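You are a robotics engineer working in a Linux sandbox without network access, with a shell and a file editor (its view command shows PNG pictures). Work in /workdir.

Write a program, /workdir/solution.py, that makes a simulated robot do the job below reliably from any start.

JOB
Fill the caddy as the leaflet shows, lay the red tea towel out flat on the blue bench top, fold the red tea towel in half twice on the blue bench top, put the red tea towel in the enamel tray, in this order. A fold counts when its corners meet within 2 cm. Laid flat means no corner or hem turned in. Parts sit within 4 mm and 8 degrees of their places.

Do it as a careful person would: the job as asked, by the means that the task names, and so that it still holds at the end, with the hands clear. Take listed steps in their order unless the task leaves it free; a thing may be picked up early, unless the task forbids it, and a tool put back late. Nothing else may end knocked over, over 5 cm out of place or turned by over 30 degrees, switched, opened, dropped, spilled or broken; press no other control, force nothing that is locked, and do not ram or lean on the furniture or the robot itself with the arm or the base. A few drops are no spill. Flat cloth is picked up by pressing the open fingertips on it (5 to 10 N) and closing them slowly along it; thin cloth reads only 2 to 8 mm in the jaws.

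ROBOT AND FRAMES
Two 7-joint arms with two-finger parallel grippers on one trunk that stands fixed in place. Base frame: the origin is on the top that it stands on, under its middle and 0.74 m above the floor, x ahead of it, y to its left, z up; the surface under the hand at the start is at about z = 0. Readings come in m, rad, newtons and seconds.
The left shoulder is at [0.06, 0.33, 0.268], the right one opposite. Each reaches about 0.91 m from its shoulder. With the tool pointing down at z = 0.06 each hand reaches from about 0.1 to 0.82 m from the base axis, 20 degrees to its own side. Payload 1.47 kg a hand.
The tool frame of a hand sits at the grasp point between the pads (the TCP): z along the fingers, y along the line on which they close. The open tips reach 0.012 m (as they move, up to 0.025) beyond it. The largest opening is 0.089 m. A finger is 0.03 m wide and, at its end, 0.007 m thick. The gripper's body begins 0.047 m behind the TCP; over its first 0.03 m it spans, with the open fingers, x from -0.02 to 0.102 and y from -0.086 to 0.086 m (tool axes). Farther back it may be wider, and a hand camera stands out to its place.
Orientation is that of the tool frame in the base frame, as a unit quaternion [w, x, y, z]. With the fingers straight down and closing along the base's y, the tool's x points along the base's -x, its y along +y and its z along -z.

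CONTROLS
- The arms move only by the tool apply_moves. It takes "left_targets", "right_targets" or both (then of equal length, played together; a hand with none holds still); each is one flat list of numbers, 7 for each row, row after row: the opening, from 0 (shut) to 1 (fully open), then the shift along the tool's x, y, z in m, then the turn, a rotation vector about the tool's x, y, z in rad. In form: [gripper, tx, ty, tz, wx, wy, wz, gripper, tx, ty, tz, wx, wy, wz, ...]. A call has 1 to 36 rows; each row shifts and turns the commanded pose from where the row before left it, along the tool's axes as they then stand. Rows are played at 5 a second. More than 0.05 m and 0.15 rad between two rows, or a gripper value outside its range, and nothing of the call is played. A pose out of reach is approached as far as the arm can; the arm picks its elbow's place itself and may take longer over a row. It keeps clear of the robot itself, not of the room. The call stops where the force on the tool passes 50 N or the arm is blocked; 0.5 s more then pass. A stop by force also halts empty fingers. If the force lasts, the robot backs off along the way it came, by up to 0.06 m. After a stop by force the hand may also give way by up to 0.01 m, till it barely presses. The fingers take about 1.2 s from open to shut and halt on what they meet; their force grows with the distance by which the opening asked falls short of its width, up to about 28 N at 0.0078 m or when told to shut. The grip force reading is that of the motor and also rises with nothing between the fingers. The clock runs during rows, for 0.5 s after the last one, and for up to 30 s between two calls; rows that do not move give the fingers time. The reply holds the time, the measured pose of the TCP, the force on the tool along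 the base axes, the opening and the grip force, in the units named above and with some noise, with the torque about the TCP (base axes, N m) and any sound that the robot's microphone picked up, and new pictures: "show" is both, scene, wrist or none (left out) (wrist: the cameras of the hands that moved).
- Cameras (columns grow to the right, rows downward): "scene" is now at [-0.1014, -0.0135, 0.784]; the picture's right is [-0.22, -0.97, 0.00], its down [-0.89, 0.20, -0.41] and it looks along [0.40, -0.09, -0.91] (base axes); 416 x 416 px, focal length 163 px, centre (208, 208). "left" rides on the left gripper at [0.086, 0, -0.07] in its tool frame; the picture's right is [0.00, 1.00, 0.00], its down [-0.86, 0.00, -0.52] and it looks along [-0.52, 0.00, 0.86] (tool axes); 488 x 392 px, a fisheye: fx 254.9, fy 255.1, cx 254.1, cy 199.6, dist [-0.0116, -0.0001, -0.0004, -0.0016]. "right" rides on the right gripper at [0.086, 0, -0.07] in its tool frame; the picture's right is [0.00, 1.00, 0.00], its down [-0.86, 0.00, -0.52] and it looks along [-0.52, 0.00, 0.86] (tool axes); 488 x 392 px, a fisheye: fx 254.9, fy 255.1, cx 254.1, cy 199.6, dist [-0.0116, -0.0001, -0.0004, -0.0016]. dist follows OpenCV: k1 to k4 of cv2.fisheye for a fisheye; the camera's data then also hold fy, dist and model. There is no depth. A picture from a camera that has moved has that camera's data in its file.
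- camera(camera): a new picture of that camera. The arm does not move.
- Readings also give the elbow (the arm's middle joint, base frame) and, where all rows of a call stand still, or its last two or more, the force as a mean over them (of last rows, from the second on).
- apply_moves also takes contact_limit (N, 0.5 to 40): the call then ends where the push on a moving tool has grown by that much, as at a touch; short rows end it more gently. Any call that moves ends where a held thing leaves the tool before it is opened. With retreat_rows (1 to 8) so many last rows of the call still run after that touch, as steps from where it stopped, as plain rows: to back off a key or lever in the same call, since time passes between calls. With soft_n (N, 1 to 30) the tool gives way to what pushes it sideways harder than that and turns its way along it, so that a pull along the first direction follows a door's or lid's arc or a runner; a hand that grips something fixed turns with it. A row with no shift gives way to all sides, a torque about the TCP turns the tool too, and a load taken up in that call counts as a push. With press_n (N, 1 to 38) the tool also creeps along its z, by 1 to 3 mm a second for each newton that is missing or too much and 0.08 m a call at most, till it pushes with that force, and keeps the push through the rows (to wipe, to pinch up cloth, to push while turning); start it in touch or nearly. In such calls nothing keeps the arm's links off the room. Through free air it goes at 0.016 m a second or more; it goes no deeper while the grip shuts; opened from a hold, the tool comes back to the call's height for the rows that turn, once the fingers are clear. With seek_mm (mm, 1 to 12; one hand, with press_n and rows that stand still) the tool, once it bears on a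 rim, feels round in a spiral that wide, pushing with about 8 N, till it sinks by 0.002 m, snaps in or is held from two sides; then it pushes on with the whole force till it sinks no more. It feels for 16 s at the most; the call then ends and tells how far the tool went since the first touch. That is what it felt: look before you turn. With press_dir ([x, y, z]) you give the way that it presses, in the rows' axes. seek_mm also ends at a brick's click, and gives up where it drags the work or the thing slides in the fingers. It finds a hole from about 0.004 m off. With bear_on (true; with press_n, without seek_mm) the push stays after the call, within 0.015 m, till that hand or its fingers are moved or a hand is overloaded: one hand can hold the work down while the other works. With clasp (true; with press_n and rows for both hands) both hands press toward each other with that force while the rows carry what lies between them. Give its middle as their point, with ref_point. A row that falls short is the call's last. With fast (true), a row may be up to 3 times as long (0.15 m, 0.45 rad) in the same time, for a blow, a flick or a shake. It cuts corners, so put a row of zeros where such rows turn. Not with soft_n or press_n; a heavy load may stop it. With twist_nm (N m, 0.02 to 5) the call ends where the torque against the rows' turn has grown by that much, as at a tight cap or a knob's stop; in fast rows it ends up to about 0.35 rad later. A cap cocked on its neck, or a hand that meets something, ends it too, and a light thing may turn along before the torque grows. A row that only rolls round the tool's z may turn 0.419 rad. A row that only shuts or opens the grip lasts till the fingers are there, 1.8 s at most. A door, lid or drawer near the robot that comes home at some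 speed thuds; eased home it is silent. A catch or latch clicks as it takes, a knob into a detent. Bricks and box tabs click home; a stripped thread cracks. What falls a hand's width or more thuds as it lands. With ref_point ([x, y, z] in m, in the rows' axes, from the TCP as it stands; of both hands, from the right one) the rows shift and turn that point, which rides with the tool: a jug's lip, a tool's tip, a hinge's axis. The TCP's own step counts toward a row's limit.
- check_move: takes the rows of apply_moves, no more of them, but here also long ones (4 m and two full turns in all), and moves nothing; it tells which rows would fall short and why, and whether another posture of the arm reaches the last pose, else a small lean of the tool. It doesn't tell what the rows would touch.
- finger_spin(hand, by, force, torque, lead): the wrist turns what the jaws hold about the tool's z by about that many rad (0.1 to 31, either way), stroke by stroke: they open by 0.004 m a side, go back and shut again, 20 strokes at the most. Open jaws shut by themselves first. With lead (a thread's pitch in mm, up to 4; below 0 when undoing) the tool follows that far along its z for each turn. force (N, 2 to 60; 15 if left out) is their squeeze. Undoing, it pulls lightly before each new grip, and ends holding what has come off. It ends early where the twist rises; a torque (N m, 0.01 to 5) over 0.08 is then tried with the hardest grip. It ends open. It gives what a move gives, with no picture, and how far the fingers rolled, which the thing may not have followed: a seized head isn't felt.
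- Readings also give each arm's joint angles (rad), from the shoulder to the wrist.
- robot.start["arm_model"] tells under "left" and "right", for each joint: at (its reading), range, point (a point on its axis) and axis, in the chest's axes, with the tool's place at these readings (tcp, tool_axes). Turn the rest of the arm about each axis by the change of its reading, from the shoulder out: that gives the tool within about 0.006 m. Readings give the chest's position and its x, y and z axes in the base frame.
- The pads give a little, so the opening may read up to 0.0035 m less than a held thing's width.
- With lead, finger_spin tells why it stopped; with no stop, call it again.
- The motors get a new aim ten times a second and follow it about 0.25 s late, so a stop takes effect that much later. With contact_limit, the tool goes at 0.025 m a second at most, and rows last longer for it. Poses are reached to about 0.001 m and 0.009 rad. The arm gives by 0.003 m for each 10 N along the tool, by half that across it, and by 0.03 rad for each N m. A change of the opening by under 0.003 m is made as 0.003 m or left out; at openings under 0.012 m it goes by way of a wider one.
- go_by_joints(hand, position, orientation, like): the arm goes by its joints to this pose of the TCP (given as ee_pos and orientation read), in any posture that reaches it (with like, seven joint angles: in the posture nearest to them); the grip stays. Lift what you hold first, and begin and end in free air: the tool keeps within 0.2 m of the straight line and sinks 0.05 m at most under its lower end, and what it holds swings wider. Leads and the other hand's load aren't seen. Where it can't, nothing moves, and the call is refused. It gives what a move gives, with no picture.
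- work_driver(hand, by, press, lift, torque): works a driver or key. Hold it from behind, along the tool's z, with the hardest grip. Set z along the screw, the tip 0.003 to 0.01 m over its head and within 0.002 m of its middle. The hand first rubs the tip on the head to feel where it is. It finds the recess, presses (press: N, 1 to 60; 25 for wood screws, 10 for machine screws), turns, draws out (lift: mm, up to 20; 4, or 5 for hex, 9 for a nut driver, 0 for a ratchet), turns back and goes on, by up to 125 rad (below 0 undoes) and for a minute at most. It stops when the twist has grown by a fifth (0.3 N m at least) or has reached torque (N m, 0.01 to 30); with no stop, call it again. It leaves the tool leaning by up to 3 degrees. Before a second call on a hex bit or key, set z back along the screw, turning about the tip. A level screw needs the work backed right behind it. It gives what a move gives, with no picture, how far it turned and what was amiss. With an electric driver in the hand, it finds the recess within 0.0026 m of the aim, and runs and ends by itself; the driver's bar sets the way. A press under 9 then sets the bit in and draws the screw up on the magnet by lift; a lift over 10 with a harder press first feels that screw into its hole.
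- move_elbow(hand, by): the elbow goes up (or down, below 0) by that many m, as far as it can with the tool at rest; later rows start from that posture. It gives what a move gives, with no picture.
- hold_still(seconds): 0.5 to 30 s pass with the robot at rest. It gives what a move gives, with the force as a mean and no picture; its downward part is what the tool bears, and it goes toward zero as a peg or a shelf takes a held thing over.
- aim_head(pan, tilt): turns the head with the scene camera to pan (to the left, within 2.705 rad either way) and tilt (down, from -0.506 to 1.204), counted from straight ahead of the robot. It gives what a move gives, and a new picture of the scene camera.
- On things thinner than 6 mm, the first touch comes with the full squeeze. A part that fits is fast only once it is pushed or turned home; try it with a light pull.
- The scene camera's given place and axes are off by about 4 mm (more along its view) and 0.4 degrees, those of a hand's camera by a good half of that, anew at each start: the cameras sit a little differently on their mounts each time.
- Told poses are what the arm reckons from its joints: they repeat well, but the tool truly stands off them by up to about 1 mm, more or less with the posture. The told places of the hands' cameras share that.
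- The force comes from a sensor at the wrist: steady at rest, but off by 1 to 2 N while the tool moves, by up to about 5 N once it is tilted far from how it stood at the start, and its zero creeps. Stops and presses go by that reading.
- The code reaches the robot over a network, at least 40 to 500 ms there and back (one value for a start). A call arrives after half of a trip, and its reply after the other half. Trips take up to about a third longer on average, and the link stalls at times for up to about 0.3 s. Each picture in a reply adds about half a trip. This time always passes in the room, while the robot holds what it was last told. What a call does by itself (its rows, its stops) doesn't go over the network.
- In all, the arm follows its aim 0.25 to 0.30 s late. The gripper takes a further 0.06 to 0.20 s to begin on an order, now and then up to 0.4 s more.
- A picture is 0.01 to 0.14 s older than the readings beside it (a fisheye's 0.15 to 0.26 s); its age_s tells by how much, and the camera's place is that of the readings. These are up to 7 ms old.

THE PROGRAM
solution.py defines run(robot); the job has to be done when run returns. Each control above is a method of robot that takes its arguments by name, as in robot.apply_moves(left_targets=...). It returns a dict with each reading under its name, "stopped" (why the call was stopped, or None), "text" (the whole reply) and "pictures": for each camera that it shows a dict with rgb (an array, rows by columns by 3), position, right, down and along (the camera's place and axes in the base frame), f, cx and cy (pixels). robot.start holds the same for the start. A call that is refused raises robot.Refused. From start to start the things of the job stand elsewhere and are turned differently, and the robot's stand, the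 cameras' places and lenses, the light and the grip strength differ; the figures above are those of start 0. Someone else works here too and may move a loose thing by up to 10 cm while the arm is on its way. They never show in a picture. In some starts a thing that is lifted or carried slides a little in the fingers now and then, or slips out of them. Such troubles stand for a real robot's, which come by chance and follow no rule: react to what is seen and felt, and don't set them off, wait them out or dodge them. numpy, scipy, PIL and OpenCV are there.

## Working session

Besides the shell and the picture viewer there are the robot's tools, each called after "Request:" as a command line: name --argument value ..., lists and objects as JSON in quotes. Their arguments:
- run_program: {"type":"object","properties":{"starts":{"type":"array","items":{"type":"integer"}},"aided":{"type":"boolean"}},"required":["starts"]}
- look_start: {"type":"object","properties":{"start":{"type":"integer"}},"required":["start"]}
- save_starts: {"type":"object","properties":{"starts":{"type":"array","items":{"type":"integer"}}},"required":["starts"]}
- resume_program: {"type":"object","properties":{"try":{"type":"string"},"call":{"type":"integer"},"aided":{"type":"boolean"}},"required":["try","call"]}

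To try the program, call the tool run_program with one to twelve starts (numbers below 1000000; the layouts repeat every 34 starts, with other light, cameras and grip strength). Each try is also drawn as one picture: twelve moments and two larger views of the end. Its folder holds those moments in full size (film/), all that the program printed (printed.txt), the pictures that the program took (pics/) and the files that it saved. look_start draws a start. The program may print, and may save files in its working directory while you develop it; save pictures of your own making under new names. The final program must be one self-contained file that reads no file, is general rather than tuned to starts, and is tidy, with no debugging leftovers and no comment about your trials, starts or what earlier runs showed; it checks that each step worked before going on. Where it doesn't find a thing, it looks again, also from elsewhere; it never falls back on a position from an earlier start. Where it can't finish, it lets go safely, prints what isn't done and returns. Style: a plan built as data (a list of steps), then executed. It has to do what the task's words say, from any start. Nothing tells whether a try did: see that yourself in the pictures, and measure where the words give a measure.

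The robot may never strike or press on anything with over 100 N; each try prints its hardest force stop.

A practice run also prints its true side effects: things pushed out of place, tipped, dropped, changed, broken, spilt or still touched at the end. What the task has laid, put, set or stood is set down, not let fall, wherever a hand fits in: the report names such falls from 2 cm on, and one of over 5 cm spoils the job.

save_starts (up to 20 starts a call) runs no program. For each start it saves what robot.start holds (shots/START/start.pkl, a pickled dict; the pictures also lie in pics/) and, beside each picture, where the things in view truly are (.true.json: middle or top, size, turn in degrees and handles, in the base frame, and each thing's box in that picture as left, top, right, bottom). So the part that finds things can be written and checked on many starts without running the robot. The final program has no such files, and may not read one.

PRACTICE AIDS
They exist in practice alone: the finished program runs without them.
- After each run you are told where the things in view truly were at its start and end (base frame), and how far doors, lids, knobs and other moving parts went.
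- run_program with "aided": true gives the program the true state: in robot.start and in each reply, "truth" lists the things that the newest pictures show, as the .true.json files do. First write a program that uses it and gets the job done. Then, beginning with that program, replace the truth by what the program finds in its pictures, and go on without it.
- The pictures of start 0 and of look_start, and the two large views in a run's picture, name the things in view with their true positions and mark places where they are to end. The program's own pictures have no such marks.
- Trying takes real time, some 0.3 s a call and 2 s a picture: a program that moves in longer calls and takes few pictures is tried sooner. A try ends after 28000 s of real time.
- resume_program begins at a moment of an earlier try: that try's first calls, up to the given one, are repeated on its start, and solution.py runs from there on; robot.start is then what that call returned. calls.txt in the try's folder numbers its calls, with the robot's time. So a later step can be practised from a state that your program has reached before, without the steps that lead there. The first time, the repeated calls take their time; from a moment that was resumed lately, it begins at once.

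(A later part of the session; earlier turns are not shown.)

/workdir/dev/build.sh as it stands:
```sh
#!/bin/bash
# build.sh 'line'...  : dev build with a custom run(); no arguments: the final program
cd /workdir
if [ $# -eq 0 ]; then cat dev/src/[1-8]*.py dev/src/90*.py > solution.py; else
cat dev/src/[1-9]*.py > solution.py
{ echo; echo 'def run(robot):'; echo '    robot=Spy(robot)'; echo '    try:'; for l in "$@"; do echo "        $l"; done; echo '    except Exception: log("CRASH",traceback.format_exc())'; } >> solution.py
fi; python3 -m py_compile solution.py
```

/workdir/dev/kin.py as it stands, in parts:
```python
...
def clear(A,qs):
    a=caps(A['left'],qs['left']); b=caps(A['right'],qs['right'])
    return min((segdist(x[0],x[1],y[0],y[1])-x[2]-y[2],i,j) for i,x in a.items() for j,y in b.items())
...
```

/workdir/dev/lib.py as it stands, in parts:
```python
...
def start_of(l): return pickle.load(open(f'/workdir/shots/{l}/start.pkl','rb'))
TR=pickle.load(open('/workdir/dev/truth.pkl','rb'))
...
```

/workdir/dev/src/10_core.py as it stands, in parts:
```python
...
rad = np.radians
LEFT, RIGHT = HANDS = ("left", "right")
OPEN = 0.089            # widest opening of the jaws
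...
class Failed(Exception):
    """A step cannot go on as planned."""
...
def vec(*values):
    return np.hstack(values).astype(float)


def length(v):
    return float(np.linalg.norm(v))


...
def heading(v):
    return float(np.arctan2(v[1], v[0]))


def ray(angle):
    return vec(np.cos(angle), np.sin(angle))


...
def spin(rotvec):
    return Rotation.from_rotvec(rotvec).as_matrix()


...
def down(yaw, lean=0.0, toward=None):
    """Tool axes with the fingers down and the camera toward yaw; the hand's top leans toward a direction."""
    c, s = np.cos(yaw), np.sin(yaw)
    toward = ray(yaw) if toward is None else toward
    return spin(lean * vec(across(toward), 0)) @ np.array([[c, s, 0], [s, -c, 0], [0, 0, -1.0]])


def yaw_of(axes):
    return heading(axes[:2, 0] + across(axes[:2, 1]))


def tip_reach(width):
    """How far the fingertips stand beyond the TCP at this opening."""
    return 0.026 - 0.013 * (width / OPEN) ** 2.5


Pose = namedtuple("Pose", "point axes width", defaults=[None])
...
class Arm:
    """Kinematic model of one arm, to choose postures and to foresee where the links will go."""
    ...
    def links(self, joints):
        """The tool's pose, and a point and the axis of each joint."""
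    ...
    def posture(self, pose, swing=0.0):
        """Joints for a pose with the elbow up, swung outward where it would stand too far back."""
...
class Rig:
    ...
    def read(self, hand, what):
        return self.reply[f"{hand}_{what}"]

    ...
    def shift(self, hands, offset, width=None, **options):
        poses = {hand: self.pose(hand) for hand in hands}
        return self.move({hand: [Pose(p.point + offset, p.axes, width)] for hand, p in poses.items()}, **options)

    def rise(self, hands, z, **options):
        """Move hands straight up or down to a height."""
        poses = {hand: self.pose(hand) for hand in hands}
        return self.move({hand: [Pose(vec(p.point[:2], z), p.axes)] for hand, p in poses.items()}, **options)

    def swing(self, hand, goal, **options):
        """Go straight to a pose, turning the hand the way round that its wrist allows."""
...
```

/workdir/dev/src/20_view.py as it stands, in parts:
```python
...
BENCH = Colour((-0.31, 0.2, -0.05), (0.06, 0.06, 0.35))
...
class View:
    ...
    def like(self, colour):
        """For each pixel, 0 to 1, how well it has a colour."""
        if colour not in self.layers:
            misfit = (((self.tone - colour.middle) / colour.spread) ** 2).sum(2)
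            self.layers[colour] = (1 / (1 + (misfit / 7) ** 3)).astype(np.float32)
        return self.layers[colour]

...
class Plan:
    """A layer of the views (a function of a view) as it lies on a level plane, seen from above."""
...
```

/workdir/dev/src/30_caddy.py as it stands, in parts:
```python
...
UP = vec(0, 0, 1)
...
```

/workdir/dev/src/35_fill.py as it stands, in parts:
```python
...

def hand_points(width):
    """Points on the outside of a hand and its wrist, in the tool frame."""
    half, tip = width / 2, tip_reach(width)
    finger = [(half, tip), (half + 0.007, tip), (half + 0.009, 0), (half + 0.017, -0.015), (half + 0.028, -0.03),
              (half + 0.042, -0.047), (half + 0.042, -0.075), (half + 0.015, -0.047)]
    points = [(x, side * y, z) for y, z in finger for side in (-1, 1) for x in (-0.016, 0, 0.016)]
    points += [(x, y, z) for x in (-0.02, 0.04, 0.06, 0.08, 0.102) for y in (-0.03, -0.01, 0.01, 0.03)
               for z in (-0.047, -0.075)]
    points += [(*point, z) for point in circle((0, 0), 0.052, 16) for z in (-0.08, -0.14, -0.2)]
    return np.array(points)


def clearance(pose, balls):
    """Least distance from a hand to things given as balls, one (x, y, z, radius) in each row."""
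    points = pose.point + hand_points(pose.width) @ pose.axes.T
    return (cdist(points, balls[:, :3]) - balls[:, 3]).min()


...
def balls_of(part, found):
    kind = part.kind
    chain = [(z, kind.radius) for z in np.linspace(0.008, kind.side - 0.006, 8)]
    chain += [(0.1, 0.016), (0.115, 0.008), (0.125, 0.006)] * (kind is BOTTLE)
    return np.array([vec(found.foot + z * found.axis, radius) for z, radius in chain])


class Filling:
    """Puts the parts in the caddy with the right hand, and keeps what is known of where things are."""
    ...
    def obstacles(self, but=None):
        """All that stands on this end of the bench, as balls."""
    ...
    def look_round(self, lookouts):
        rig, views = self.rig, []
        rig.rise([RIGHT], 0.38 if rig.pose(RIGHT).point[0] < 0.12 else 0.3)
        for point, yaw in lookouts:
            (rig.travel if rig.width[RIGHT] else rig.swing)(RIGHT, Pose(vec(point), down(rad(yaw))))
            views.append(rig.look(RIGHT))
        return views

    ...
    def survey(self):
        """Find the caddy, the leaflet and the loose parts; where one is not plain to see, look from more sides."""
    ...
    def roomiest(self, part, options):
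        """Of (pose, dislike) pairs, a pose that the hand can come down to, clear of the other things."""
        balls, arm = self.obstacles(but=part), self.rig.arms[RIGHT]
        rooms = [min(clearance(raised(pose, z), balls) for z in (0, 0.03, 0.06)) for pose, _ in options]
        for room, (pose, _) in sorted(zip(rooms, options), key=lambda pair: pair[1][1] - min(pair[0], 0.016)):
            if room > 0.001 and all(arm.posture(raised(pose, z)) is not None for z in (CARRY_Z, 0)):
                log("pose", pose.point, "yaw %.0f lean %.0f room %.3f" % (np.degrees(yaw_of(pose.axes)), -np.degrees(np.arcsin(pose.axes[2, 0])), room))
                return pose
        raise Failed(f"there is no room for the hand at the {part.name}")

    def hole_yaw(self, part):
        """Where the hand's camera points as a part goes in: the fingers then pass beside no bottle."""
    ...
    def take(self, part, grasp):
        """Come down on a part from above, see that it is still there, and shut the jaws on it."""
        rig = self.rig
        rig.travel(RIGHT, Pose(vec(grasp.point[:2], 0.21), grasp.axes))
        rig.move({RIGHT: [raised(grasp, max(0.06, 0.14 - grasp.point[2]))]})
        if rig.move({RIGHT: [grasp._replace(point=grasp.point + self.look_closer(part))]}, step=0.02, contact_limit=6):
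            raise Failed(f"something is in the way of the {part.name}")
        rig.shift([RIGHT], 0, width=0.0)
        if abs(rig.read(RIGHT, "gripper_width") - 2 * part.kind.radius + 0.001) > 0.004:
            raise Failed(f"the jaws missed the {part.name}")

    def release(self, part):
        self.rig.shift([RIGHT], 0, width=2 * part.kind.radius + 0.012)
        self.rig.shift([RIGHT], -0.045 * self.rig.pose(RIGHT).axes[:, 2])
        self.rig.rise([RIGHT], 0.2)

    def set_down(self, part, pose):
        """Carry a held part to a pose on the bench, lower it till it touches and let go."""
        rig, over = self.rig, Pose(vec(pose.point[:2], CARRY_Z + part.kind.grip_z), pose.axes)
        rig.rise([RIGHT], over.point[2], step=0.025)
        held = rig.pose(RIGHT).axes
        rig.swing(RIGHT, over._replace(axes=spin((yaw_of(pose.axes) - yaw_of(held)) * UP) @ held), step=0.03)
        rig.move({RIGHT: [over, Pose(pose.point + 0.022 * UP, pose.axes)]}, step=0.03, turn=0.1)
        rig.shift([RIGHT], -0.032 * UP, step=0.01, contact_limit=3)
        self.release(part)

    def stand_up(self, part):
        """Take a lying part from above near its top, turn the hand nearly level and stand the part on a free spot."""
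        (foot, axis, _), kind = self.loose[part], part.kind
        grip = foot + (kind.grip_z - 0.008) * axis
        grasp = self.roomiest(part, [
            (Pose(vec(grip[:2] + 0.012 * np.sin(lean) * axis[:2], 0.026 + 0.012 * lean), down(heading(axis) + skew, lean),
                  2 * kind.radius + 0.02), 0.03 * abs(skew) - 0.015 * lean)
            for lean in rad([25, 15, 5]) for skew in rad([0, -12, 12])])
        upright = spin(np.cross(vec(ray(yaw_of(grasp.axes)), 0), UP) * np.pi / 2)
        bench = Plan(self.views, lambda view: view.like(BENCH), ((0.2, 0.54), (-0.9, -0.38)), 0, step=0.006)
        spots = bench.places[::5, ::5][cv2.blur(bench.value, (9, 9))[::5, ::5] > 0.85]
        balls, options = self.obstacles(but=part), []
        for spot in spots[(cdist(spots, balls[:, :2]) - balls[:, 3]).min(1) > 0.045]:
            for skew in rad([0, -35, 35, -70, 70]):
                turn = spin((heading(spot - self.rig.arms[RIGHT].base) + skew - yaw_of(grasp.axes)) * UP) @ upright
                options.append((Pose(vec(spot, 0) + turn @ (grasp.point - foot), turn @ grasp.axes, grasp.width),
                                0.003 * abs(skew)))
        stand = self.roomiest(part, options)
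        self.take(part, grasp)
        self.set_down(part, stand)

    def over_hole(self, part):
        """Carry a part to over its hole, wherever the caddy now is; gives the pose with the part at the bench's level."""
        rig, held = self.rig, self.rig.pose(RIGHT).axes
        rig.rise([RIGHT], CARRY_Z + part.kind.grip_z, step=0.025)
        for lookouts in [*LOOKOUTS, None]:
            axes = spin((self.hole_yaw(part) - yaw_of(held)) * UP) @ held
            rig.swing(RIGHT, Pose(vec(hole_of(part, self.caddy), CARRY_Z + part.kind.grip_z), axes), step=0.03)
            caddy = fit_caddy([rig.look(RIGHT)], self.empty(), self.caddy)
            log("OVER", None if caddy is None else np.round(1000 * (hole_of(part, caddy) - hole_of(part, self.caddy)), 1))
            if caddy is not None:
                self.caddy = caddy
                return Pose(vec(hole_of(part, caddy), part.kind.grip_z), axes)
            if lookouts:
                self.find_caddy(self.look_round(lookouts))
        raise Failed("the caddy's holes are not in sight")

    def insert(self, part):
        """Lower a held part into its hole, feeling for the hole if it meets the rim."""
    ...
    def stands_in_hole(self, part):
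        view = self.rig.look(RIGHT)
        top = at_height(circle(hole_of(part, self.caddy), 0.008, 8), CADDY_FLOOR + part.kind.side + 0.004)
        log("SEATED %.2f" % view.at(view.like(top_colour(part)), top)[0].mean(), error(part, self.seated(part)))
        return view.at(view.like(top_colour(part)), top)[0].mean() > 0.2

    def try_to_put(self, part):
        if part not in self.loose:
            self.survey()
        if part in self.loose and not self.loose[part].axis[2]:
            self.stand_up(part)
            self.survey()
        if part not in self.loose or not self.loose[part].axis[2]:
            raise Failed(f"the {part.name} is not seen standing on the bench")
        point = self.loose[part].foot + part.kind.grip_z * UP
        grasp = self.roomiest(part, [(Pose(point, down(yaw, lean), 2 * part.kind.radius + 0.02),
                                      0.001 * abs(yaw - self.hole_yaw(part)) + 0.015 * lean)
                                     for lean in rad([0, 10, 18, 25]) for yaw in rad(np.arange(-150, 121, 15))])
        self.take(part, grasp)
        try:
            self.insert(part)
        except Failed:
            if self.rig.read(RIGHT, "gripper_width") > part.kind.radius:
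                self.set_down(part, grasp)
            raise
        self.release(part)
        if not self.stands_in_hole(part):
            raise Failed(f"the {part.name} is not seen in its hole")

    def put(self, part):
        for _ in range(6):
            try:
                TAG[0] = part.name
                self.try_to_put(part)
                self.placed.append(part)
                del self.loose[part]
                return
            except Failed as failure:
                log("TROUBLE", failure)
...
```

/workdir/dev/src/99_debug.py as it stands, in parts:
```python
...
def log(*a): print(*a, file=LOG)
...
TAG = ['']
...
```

View /tmp/o.png

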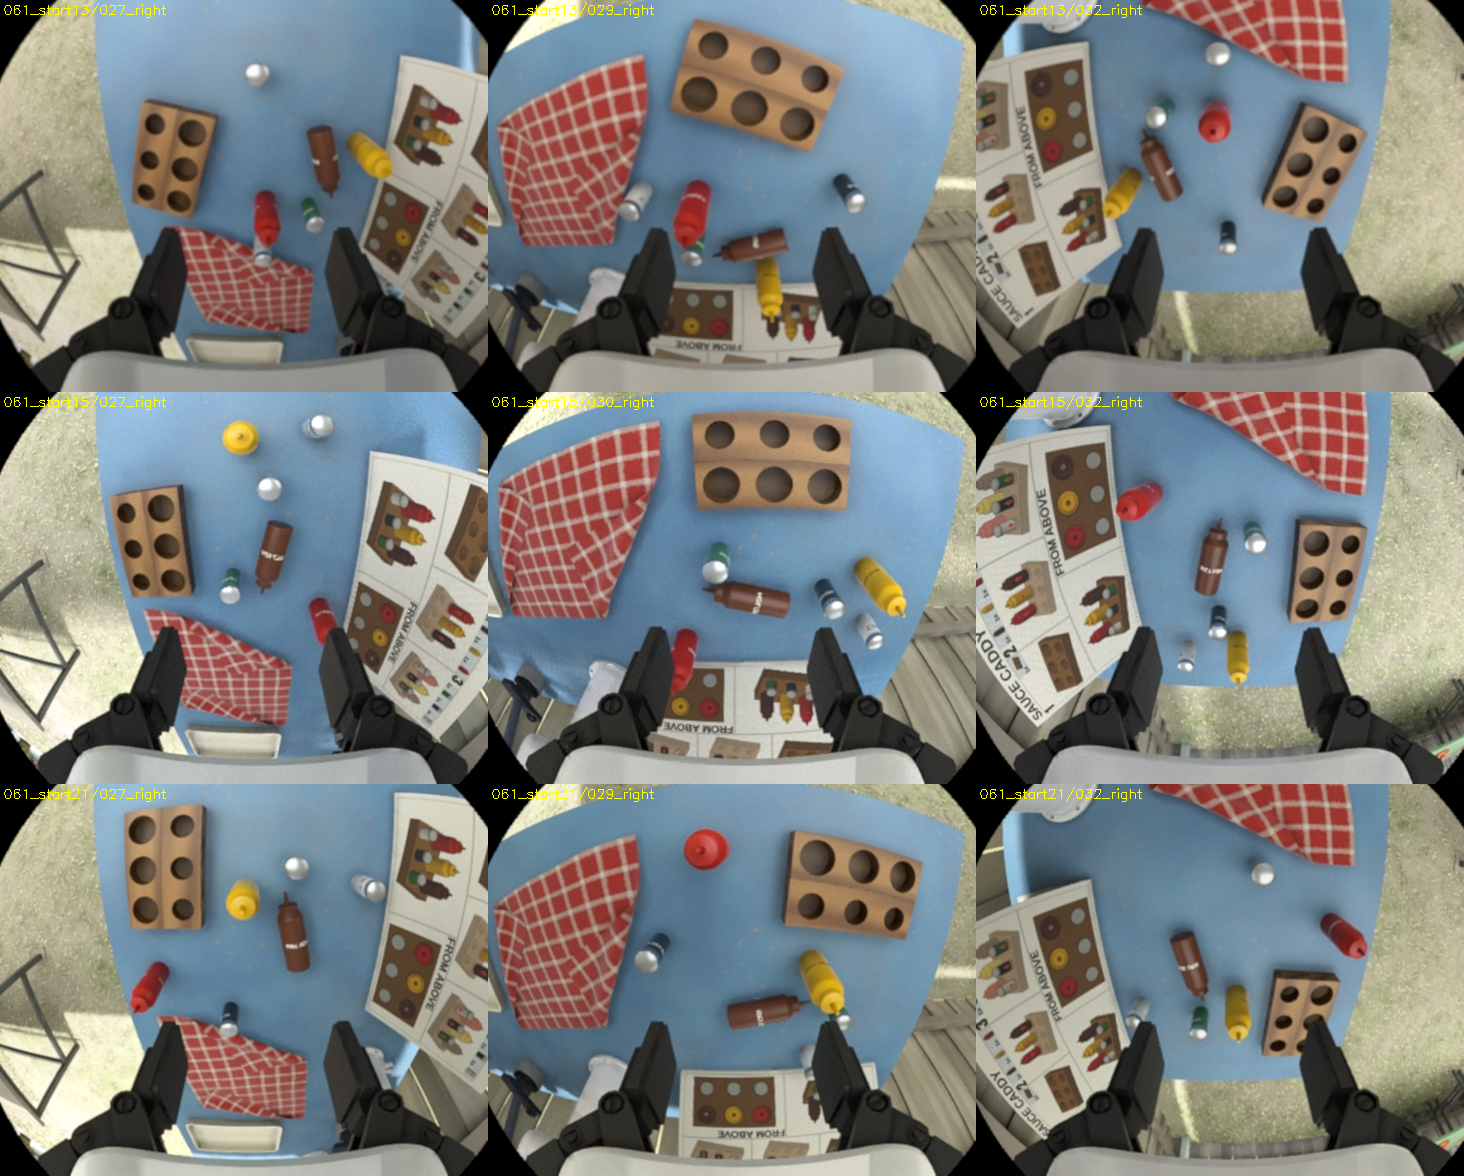

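```bash
cd /workdir && python3 - <<'E'
s=open('dev/src/10_core.py').read()
s=s.replace('''def tip_reach(''','''def lean_of(axes):
    """How far the hand's top leans toward its camera."""
    return -np.arcsin(axes[2, 0])


def tip_reach(''')
s+='''
    def holds(self, hand):
        return self.width[hand] == 0 and self.read(hand, "finger_force") > 5

    def let_go(self, hands):
        """Lower whatever the hands hold till it rests, open them and lift them clear."""
        holding = [hand for hand in hands if self.holds(hand)]
        if holding:
            self.rise(holding, 0.028, step=0.01, contact_limit=3)
        for hand in hands:
            self.shift([hand], 0, width=min(self.read(hand, "gripper_width") + 0.02, OPEN))
            self.rise([hand], max(0.2, self.pose(hand).point[2]))
'''
open('dev/src/10_core.py','w').write(s)
s=open('dev/src/35_fill.py').read()
s=s.replace('''        held = rig.pose(RIGHT).axes
        rig.swing(RIGHT, over._replace(axes=spin((yaw_of(pose.axes) - yaw_of(held)) * UP) @ held), step=0.03)
''','''        rig.swing(RIGHT, over._replace(axes=down(yaw_of(pose.axes), max(0, lean_of(pose.axes)))), step=0.03)
''')
old=s[s.index("    def stand_up("):s.index("    def over_hole(")]
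new='''    def handle(self, part, grasp, place):
        """Take a part and place it; if that fails with the part still held, put it back."""
        self.take(part, grasp)
        try:
            place()
        except Failed:
            if self.rig.holds(RIGHT):
                self.set_down(part, grasp)
            raise

    def grasp_standing(self, part):
        point = self.loose[part].foot + part.kind.grip_z * UP
        return self.roomiest(part, [(Pose(point, down(yaw, lean), 2 * part.kind.radius + 0.02),
                                     0.001 * abs(yaw - self.hole_yaw(part)) + 0.015 * lean)
                                    for lean in rad([0, 10, 18, 25]) for yaw in rad(np.arange(-150, 121, 15))])

    def grasp_lying(self, part):
        """From above, near the part's top, with the camera on that side."""
        (foot, axis, _), kind = self.loose[part], part.kind
        return self.roomiest(part, [
            (Pose(vec((foot + (kind.grip_z - 0.008 + 0.012 * lean) * axis)[:2], 0.026 + 0.012 * lean),
                  down(heading(axis) + skew, lean), 2 * kind.radius + 0.02), 0.03 * abs(skew) - 0.015 * lean)
            for lean in rad([25, 15, 5]) for skew in rad([0, -12, 12])])

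    def stand_elsewhere(self, part, away_from=None):
        """Stand a part, upright or lying, on a free spot of the bench."""
        (foot, axis, _), base = self.loose[part], self.rig.arms[RIGHT].base
        grasp = self.grasp_standing(part) if axis[2] else self.grasp_lying(part)
        upright = spin(np.cross(vec(ray(yaw_of(grasp.axes)), 0), UP) * (0 if axis[2] else np.pi / 2))
        bench = Plan(self.views, lambda view: view.like(BENCH), ((0.2, 0.52), (-0.9, -0.38)), 0, step=0.006)
        spots = bench.places[::5, ::5][cv2.blur(bench.value, (9, 9))[::5, ::5] > 0.85]
        balls, options = self.obstacles(but=part), []
        for spot in spots[(cdist(spots, balls[:, :2]) - balls[:, 3]).min(1) > 0.045]:
            if length(spot - base) < 0.6 and (away_from is None or length(spot - away_from) > 0.16):
                for skew in rad([0, -35, 35, -70, 70]):
                    turn = spin((heading(spot - base) + skew - yaw_of(grasp.axes)) * UP) @ upright
                    pose = Pose(vec(spot, 0) + turn @ (grasp.point - foot), turn @ grasp.axes, grasp.width)
                    options.append((pose, 0.003 * abs(skew)))
        stand = self.roomiest(part, options)
        self.handle(part, grasp, lambda: self.set_down(part, stand))

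    def make_room(self, part):
        """Move the part that stands nearest to this one out of the way."""
        here = self.loose[part].foot + part.kind.grip_z * self.loose[part].axis
        others = [other for other, found in self.loose.items() if other is not part and found.axis[2]]
        if not others:
            raise Failed(f"there is no room for the hand at the {part.name}")
        self.stand_elsewhere(min(others, key=lambda other: clearance(Pose(here, down(0), 0.06), balls_of(
            other, self.loose[other]))), away_from=here[:2])

'''
s=s.replace(old,new)
old=s[s.index("    def try_to_put("):]
new='''    def try_to_put(self, part):
        """Put a part in its hole and give True, or else do what must be done first."""
        if part not in self.loose:
            self.survey()
        if part not in self.loose:
            raise Failed(f"the {part.name} is not in sight")
        try:
            if not self.loose[part].axis[2]:
                return self.stand_elsewhere(part)
            grasp = self.grasp_standing(part)
        except NoRoom:
            return self.make_room(part)
        self.handle(part, grasp, lambda: self.insert(part))
        self.release(part)
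        return self.stands_in_hole(part)

    def put(self, part):
        trouble = Failed(f"the {part.name} is not seen in its hole")
        for _ in range(8):
            try:
                TAG[0] = part.name
                if self.try_to_put(part):
                    self.placed.append(part)
                    del self.loose[part]
                    return
            except Failed as failure:
                log("TROUBLE", failure)
                trouble = failure
                self.rig.let_go([RIGHT])
            self.loose = {}
        raise trouble
'''
s=s.replace(old,new)
s=s.replace('''        raise Failed(f"there is no room for the hand at the {part.name}")

    def hole_yaw''','''        raise NoRoom(f"there is no room for the hand at the {part.name}")

    def hole_yaw''')
s=s.replace('''def hand_points(''','''class NoRoom(Failed):
    """Other things leave the hand no room."""


def hand_points(''')
s=s.replace("-np.degrees(np.arcsin(pose.axes[2, 0]))","np.degrees(lean_of(pose.axes))")
s=s.replace("(rig.travel if rig.width[RIGHT] else rig.swing)","(rig.swing if rig.holds(RIGHT) else rig.travel)")
s=s.replace('''        if abs(rig.read(RIGHT, "gripper_width") - 2 * part.kind.radius + 0.001) > 0.004:
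''','''        if abs(rig.read(RIGHT, "gripper_width") - 2 * part.kind.radius + 0.001) > 0.004:
            rig.shift([RIGHT], 0, width=grasp.width)
''')
open('dev/src/35_fill.py','w').write(s)
E
dev/build.sh 'rig=Rig(robot)' 'k=int(1000*rig.robot.start["pictures"]["right"]["position"][0])%2' 'dev_topple(rig,(0,2,3,4,5))'
```

```text
(no output)
```

Request:
run_program --starts '[12,13,15,21]' --aided true

```text
start 12: the program ran to its end; ended at 605 s after 256 calls; force stops 0; side effects: none; picture: runs/062_start12/film.png
truly, at the start (base frame, m): sauce caddy middle [0.519, -0.647, 0.017], turned 87.0 degrees; tomato sauce bottle middle [0.222, -0.618, 0.065], turned 99.0 degrees; mustard bottle middle [0.367, -0.752, 0.065], turned 22.0 degrees; relish bottle middle [0.258, -0.791, 0.065], turned 118.0 degrees; salt pot middle [0.331, -0.544, 0.035], turned 139.0 degrees; pepper pot middle [0.412, -0.554, 0.035], turned 8.0 degrees; herb pot middle [0.295, -0.723, 0.035], turned -114.0 degrees; red tea towel middle [0.403, -0.297, 0.003], its own corners [[0.478, -0.261, 0.002], [0.232, -0.082, 0.004], [0.39, -0.321, 0.002], [0.569, -0.511, 0.004]], 72% lying open; blue bench top top [0.24, -0.3, 0.0], turned 90.0 degrees; towel tray top [0.395, 0.045, 0.004], turned 90.0 degrees; leaflet middle [0.066, -0.662, 0.133], turned 94.0 degrees; enamel tray middle [0.395, 0.045, 0.015], turned 90.0 degrees
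truly, at the end (base frame, m): sauce caddy middle [0.519, -0.647, 0.017], turned 87.0 degrees; tomato sauce bottle middle [0.222, -0.618, 0.065], turned 99.0 degrees; mustard bottle middle [0.231, -0.542, 0.065], turned 61.0 degrees; relish bottle middle [0.253, -0.818, 0.021], turned 169.0 degrees; salt pot middle [0.331, -0.544, 0.035], turned 139.0 degrees; pepper pot middle [0.412, -0.554, 0.035], turned 8.0 degrees; herb pot middle [0.29, -0.451, 0.035], turned -172.0 degrees; red tea towel middle [0.403, -0.297, 0.003], its own corners [[0.478, -0.261, 0.002], [0.232, -0.082, 0.004], [0.39, -0.321, 0.002], [0.569, -0.511, 0.004]], 72% lying open; blue bench top top [0.24, -0.3, 0.0], turned 90.0 degrees; towel tray top [0.395, 0.045, 0.004], turned 90.0 degrees; leaflet middle [0.066, -0.662, 0.133], turned 94.0 degrees; enamel tray middle [0.395, 0.045, 0.015], turned 90.0 degrees

start 13: the program ran to its end; ended at 418 s after 203 calls; force stops 1, the hardest at 50 N; side effects: none; picture: runs/062_start13/film.png
truly, at the start (base frame, m): sauce caddy middle [0.472, -0.648, 0.017], turned 73.0 degrees; tomato sauce bottle middle [0.31, -0.563, 0.065], turned 94.0 degrees; mustard bottle middle [0.153, -0.676, 0.065], turned 65.0 degrees; relish bottle middle [0.23, -0.688, 0.065], turned 122.0 degrees; salt pot middle [0.314, -0.471, 0.035], turned -11.0 degrees; pepper pot middle [0.327, -0.787, 0.035], turned 63.0 degrees; herb pot middle [0.228, -0.552, 0.035], turned 58.0 degrees; red tea towel middle [0.344, -0.295, 0.003], its own corners [[0.417, -0.255, 0.002], [0.162, -0.089, 0.004], [0.332, -0.32, 0.002], [0.521, -0.501, 0.004]], 72% lying open; blue bench top top [0.24, -0.3, 0.0], turned 90.0 degrees; towel tray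 top [0.395, 0.045, 0.004], turned 90.0 degrees; leaflet middle [-0.001, -0.63, 0.133], turned 88.0 degrees; enamel tray middle [0.395, 0.045, 0.015], turned 90.0 degrees
truly, at the end (base frame, m): sauce caddy middle [0.471, -0.648, 0.017], turned 73.0 degrees; tomato sauce bottle middle [0.28, -0.533, 0.021], turned 59.0 degrees; mustard bottle middle [0.443, -0.639, 0.073], turned 90.0 degrees; relish bottle middle [0.459, -0.581, 0.073], turned 65.0 degrees; salt pot middle [0.314, -0.471, 0.035], turned -11.0 degrees; pepper pot middle [0.327, -0.787, 0.035], turned 63.0 degrees; herb pot middle [0.227, -0.553, 0.035], turned 58.0 degrees; red tea towel middle [0.344, -0.295, 0.003], its own corners [[0.417, -0.255, 0.002], [0.162, -0.089, 0.004], [0.332, -0.32, 0.002], [0.521, -0.501, 0.004]], 72% lying open; blue bench top top [0.24, -0.3, 0.0], turned 90.0 degrees; towel tray top [0.395, 0.045, 0.004], turned 90.0 degrees; leaflet middle [-0.001, -0.63, 0.133], turned 88.0 degrees; enamel tray middle [0.395, 0.045, 0.015], turned 90.0 degrees

start 15: the program ran to its end; ended at 679 s after 304 calls; force stops 0; side effects: none; picture: runs/062_start15/film.png
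truly, at the start (base frame, m): sauce caddy middle [0.5, -0.667, 0.017], turned 92.0 degrees; tomato sauce bottle middle [0.204, -0.533, 0.065], turned 179.0 degrees; mustard bottle middle [0.347, -0.828, 0.065], turned 150.0 degrees; relish bottle middle [0.296, -0.674, 0.065], turned -2.0 degrees; salt pot middle [0.244, -0.852, 0.035], turned 86.0 degrees; pepper pot middle [0.311, -0.761, 0.035], turned 142.0 degrees; herb pot middle [0.368, -0.598, 0.035], turned -159.0 degrees; red tea towel middle [0.396, -0.306, 0.003], its own corners [[0.471, -0.271, 0.002], [0.228, -0.089, 0.004], [0.383, -0.33, 0.002], [0.559, -0.523, 0.004]], 72% lying open; blue bench top top [0.24, -0.3, 0.0], turned 90.0 degrees; towel tray top [0.395, 0.045, 0.004], turned 90.0 degrees; leaflet middle [0.049, -0.62, 0.133], turned 91.0 degrees; enamel tray middle [0.395, 0.045, 0.015], turned 90.0 degrees
truly, at the end (base frame, m): sauce caddy middle [0.5, -0.667, 0.017], turned 92.0 degrees; tomato sauce bottle middle [0.19, -0.559, 0.021], turned 151.0 degrees; mustard bottle middle [0.471, -0.67, 0.073], turned 152.0 degrees; relish bottle middle [0.47, -0.605, 0.073], turned -162.0 degrees; salt pot middle [0.244, -0.852, 0.035], turned 86.0 degrees; pepper pot middle [0.29, -0.78, 0.035], turned -71.0 degrees; herb pot middle [0.2, -0.809, 0.035], turned 179.0 degrees; red tea towel middle [0.396, -0.306, 0.003], its own corners [[0.471, -0.271, 0.002], [0.228, -0.089, 0.004], [0.383, -0.33, 0.002], [0.559, -0.523, 0.004]], 72% lying open; blue bench top top [0.24, -0.3, 0.0], turned 90.0 degrees; towel tray top [0.395, 0.045, 0.004], turned 90.0 degrees; leaflet middle [0.049, -0.62, 0.133], turned 91.0 degrees; enamel tray middle [0.395, 0.045, 0.015], turned 90.0 degrees

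start 21: the program ran to its end; ended at 991 s after 501 calls; force stops 0; side effects: none; picture: runs/062_start21/film.png
truly, at the start (base frame, m): sauce caddy middle [0.466, -0.78, 0.017], turned -93.0 degrees; tomato sauce bottle middle [0.505, -0.594, 0.065], turned -110.0 degrees; mustard bottle middle [0.344, -0.734, 0.065], turned 107.0 degrees; relish bottle middle [0.265, -0.634, 0.065], turned 17.0 degrees; salt pot middle [0.159, -0.756, 0.035], turned 46.0 degrees; pepper pot middle [0.375, -0.51, 0.035], turned -128.0 degrees; herb pot middle [0.276, -0.779, 0.035], turned 43.0 degrees; red tea towel middle [0.356, -0.284, 0.003], its own corners [[0.428, -0.244, 0.002], [0.171, -0.082, 0.004], [0.344, -0.31, 0.002], [0.536, -0.488, 0.004]], 72% lying open; blue bench top top [0.24, -0.3, 0.0], turned 90.0 degrees; towel tray top [0.395, 0.045, 0.004], turned 90.0 degrees; leaflet middle [0.007, -0.717, 0.133], turned 91.0 degrees; enamel tray middle [0.395, 0.045, 0.015], turned 90.0 degrees
truly, at the end (base frame, m): sauce caddy middle [0.466, -0.78, 0.017], turned -93.0 degrees; tomato sauce bottle middle [0.5, -0.718, 0.073], turned -28.0 degrees; mustard bottle middle [0.498, -0.782, 0.073], turned -65.0 degrees; relish bottle middle [0.493, -0.843, 0.073], turned 44.0 degrees; salt pot middle [0.144, -0.756, 0.016], turned 89.0 degrees; pepper pot middle [0.433, -0.777, 0.043], turned 116.0 degrees; herb pot middle [0.429, -0.84, 0.043], turned 25.0 degrees; red tea towel middle [0.356, -0.284, 0.003], its own corners [[0.428, -0.244, 0.002], [0.171, -0.082, 0.004], [0.344, -0.31, 0.002], [0.536, -0.488, 0.004]], 72% lying open; blue bench top top [0.24, -0.3, 0.0], turned 90.0 degrees; towel tray top [0.395, 0.045,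 0.004], turned 90.0 degrees; leaflet middle [0.004, -0.717, 0.133], turned 91.0 degrees; enamel tray middle [0.395, 0.045, 0.015], turned 90.0 degrees
```

```bash
cd /workdir && for s in 12 13 15 21; do echo "== $s"; grep -E "^(TOPPLED|TROUBLE|CRASH|SEATED|[A-Za-z<>_.]*(Error|Failed|NoRoom))|lean -|heard|leant|50 N" runs/062_start$s/log.txt | cut -c1-130 | uniq -c | head -24; done
```

```text
== 12
      1 TOPPLED relish bottle [-0.2588 -0.9659 -0.    ]
      1 pose [ 0.286  -0.8606  0.0842] yaw -67 lean -65 room 0.027
      1   >> the right wrist leant on something, up to 37 N
      1 TROUBLE stopped in row 17 (right hand): the arm was blocked (hand on something outside); the commanded pose is now the measured on
      1 pose [ 0.286  -0.8606  0.0842] yaw -67 lean -65 room 0.027
      1   >> the right wrist leant on something, up to 35 N
      1   >> the right wrist leant on something, up to 12 N
      1 TROUBLE stopped in row 17 (right hand): the arm was blocked (hand on something outside); the commanded pose is now the measured on
      1 pose [ 0.286  -0.8606  0.0842] yaw -67 lean -65 room 0.027
      1   >> the right wrist leant on something, up to 48 N
      1 TROUBLE stopped in row 17 (right hand): the arm was blocked (hand on something outside); the commanded pose is now the measured on
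      1 pose [ 0.286  -0.8606  0.0842] yaw -67 lean -65 room 0.027
      1   >> the right wrist leant on something, up to 116 N
      1   >> the right wrist leant on something, up to 34 N
      1 TROUBLE stopped in row 17 (right hand): the arm was blocked (hand on something outside); the commanded pose is now the measured on
      1 pose [ 0.286  -0.8606  0.0842] yaw -67 lean -65 room 0.027
      1   >> the right wrist leant on something, up to 42 N
      1   >> the right wrist leant on something, up to 13 N
      1 TROUBLE stopped in row 17 (right hand): the arm was blocked (hand on something outside); the commanded pose is now the measured on
      1 pose [ 0.286  -0.8606  0.0842] yaw -67 lean -65 room 0.027
      1   >> the right wrist leant on something, up to 41 N
      1   >> the right wrist leant on something, up to 14 N
      1 TROUBLE stopped in row 17 (right hand): the arm was blocked (hand on something outside); the commanded pose is now the measured on
      1 pose [ 0.3673 -0.7493  0.087 ] yaw -90 lean -0 room 0.021
== 13
      1 TOPPLED relish bottle [-0.7071  0.7071 -0.    ]
      1 pose [ 0.1505 -0.6734  0.087 ] yaw -105 lean -0 room 0.028
      1 pose [ 0.2   -0.9    0.087] yaw -76 lean -0 room 0.109
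      1 pose [ 0.2019 -0.8043  0.08  ] yaw -109 lean -85 room 0.025
      1   >> the right wrist leant on something, up to 33 N
      1   >> the right wrist leant on something, up to 12 N
      1 TROUBLE stopped in row 20 (right hand): the arm was blocked (hand on something outside); the commanded pose is now the measured on
      1 pose [ 0.2019 -0.8043  0.08  ] yaw -109 lean -85 room 0.025
      1   >> heard: thud
      1   >> stopped in row 4 (right hand): the force on the tool passed its limit at 50 N (the readings are from after the stop); the com
      1 TROUBLE stopped in row 17 (right hand): the held thing left the tool; the commanded pose is now the measured one
      1 pose [ 0.2266 -0.8004  0.0842] yaw -71 lean -65 room 0.042
      1 pose [ 0.2273 -0.8093  0.087 ] yaw -75 lean -0 room 0.022
      1 SEATED 0.71 err [2.3 4.2 0. ] tilt 0
      1 pose [ 0.1938 -0.9024  0.087 ] yaw -105 lean -0 room 0.099
      1 SEATED 0.83 err [-0.1  2.2  0. ] tilt 0
      1 TOPPLED tomato sauce bottle [-0.866  0.5   -0.   ]
      8 TROUBLE the arms have no room for a move
      1 CRASH Traceback (most recent call last):
      1 <run_path>.Failed: the arms have no room for a move
== 15
      1 TOPPLED relish bottle [ 0.2588  0.9659 -0.    ]
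      1 pose [ 0.3948 -0.5309  0.0783] yaw -101 lean -85 room 0.039
      1 pose [ 0.3911 -0.5533  0.087 ] yaw -105 lean -0 room 0.023
      1 SEATED 0.80 err [-0.7 -0.6  0. ] tilt 0
      1 pose [ 0.3477 -0.8255  0.087 ] yaw -90 lean -0 room 0.032
      1 SEATED 0.87 err [0.2 1.1 0. ] tilt 0
      1 TOPPLED tomato sauce bottle [-0.5   -0.866 -0.   ]
      1 pose [ 0.3676 -0.5987  0.06  ] yaw 45 lean -0 room 0.028
      1 pose [ 0.2  -0.81  0.06] yaw -74 lean -0 room 0.020
      1 pose [ 0.3102 -0.7611  0.06  ] yaw 0 lean -0 room 0.052
      1 pose [ 0.23 -0.75  0.06] yaw -68 lean -0 room 0.016
      1 pose [ 0.2304 -0.7505  0.06  ] yaw 15 lean -0 room 0.016
      1 pose [ 0.26 -0.75  0.06] yaw -65 lean -0 room 0.025
      1 pose [ 0.2588 -0.7501  0.06  ] yaw 0 lean -0 room 0.032
      1 pose [ 0.29 -0.78  0.06] yaw -63 lean -0 room 0.027
      1 pose [ 0.2006 -0.8104  0.06  ] yaw -15 lean -0 room 0.022
      1 pose [ 0.2  -0.78  0.06] yaw -73 lean -0 room 0.028
      1 pose [ 0.2011 -0.781   0.06  ] yaw 0 lean -0 room 0.026
      1 pose [ 0.2  -0.81  0.06] yaw -74 lean -0 room 0.021
      1 pose [ 0.2005 -0.8086  0.06  ] yaw -15 lean -0 room 0.023
      1 pose [ 0.2  -0.78  0.06] yaw -73 lean -0 room 0.028
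      1 pose [ 0.1994 -0.7794  0.06  ] yaw 0 lean -0 room 0.028
      1 pose [ 0.2  -0.81  0.06] yaw -74 lean -0 room 0.020
      1 CRASH Traceback (most recent call last):
== 21
      1 TOPPLED relish bottle [ 0.2588 -0.9659 -0.    ]
      1 pose [ 0.3423 -0.7336  0.087 ] yaw 90 lean -0 room 0.027
      1 pose [ 0.2   -0.9    0.087] yaw -76 lean -0 room 0.079
      1 pose [ 0.272  -0.7774  0.06  ] yaw 105 lean -0 room 0.023
      1 pose [ 0.2  -0.54  0.06] yaw -56 lean -0 room 0.065
      1 pose [ 0.2266 -0.8004  0.0842] yaw -70 lean -65 room 0.018
      1 TROUBLE stopped in row 5 (right hand): the held thing left the tool; the commanded pose is now the measured one
      1 pose [ 0.2266 -0.8004  0.0842] yaw -70 lean -65 room 0.018
      1 pose [ 0.2272 -0.8113  0.087 ] yaw 90 lean -0 room 0.036
      1 SEATED 0.75 err [-0.3 -2.2  0. ] tilt 0
      1 pose [ 0.1968 -0.9021  0.087 ] yaw 90 lean -0 room 0.071
      1 SEATED 0.85 err [-0.8 -1.3  0. ] tilt 0
      1 TOPPLED tomato sauce bottle [-0.866 -0.5   -0.   ]
      1 pose [ 0.2572 -0.8624  0.0821] yaw -70 lean -75 room 0.016
      1 pose [ 0.2542 -0.8715  0.087 ] yaw 90 lean -0 room 0.085
      1 SEATED 0.79 err [-0.5 -1.   0. ] tilt 0
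      1 TOPPLED herb pot [-0.5   -0.866 -0.   ]
      1 pose [ 0.2848 -0.8579  0.0551] yaw -67 lean -75 room 0.017
      1 pose [ 0.2862 -0.8743  0.06  ] yaw 90 lean -0 room 0.075
      1 SEATED 0.98 err [ 0.5 -1.4  0. ] tilt 0
      1 TOPPLED pepper pot [-0.7071  0.7071 -0.    ]
      1 pose [ 0.2547 -0.8557  0.0572] yaw -70 lean -65 room 0.018
      1 TROUBLE a pose is out of the right arm's reach
      1 pose [ 0.2848 -0.8579  0.0551] yaw -67 lean -75 room 0.017
```

```bash
cd /workdir && grep -B1 -A3 -m1 "wrist leant" runs/062_start12/log.txt | cut -c1-160; cat > /tmp/a.py <<'E'
exec(open('/workdir/dev/lib.py').read())
for lay,p,yaw,lean,res in ((12,(0.286,-0.8606,0.11),-67,-65,'HIT'),(13,(0.2019,-0.8043,0.105),-109,-85,'HIT'),(13,(0.2266,-0.8,0.084),-71,-65,'ok'),(15,(0.3948,-0.5309,0.078),-101,-85,'ok'),(21,(0.2266,-0.8,0.084),-70,-65,'ok'),(21,(0.2848,-0.858,0.055),-67,-75,'ok')):
    arm=Arm(start_of(lay),RIGHT); L=TR[lay]['leaflet']; a=rad(L['yaw']-90)
    f=Filling(None); f.sheet=vec(np.array(L['centre'][:2])+0.0965*ray(a),a); f.caddy=vec(5,5,0); B=f.obstacles()
    j=arm.posture(Pose(vec(p),down(rad(yaw),rad(lean)))); c,r=arm.balls(j)
    d=(cdist(c,B[:,:3])-B[:,3]).min(1)-r
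    print(res,'leaflet room by rod',d.reshape(-1,9).min(1).round(3),'bench',(c[:,2]-r).reshape(-1,9).min(1).round(3)[1:4],arm.links(j)[1][5:].round(3).tolist())
E
python3 /tmp/a.py
```

```text
  #39 apply r [0.2861, -0.8611, 0.2362] F [-0.4, -0.2, -1.7] w 0.0412 27.5 t 89.2 elb [ 0.13 -0.46  0.52]
  >> the right wrist leant on something, up to 37 N
  >> stopped in row 17 (right hand): the arm was blocked (hand on something outside); the commanded pose is now the measured one
  #40 apply r [0.2869, -0.8605, 0.1451] F [0.4, 0.4, -0.9] w 0.0412 27.2 t 94.4 elb [ 0.14 -0.5   0.5 ]
  #41 apply r [0.287, -0.8601, 0.2341] F [0.2, 0.2, -0.7] w 0.0412 27.3 t 96.0 elb [ 0.11 -0.43  0.55]
HIT leaflet room by rod [0.061 0.035 0.035 0.073 0.07  0.123] bench [0.095 0.095 0.111] [[0.186, -0.625, 0.145], [0.233, -0.736, 0.173]]
HIT leaflet room by rod [0.067 0.179 0.139 0.13  0.096 0.165] bench [0.149 0.068 0.065] [[0.258, -0.57, 0.199], [0.25, -0.663, 0.118]]
ok leaflet room by rod [0.065 0.041 0.041 0.079 0.081 0.133] bench [0.069 0.069 0.085] [[0.144, -0.558, 0.119], [0.182, -0.672, 0.147]]
ok leaflet room by rod [0.038 0.259 0.245 0.237 0.204 0.269] bench [0.124 0.041 0.038] [[0.428, -0.294, 0.174], [0.423, -0.384, 0.091]]
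ok leaflet room by rod [0.121 0.034 0.034 0.073 0.069 0.122] bench [0.069 0.069 0.085] [[0.139, -0.56, 0.119], [0.18, -0.672, 0.147]]
ok leaflet room by rod [0.11  0.041 0.041 0.075 0.099 0.144] bench [-0.004 -0.004  0.036] [[0.184, -0.62, 0.046], [0.228, -0.724, 0.094]]
```

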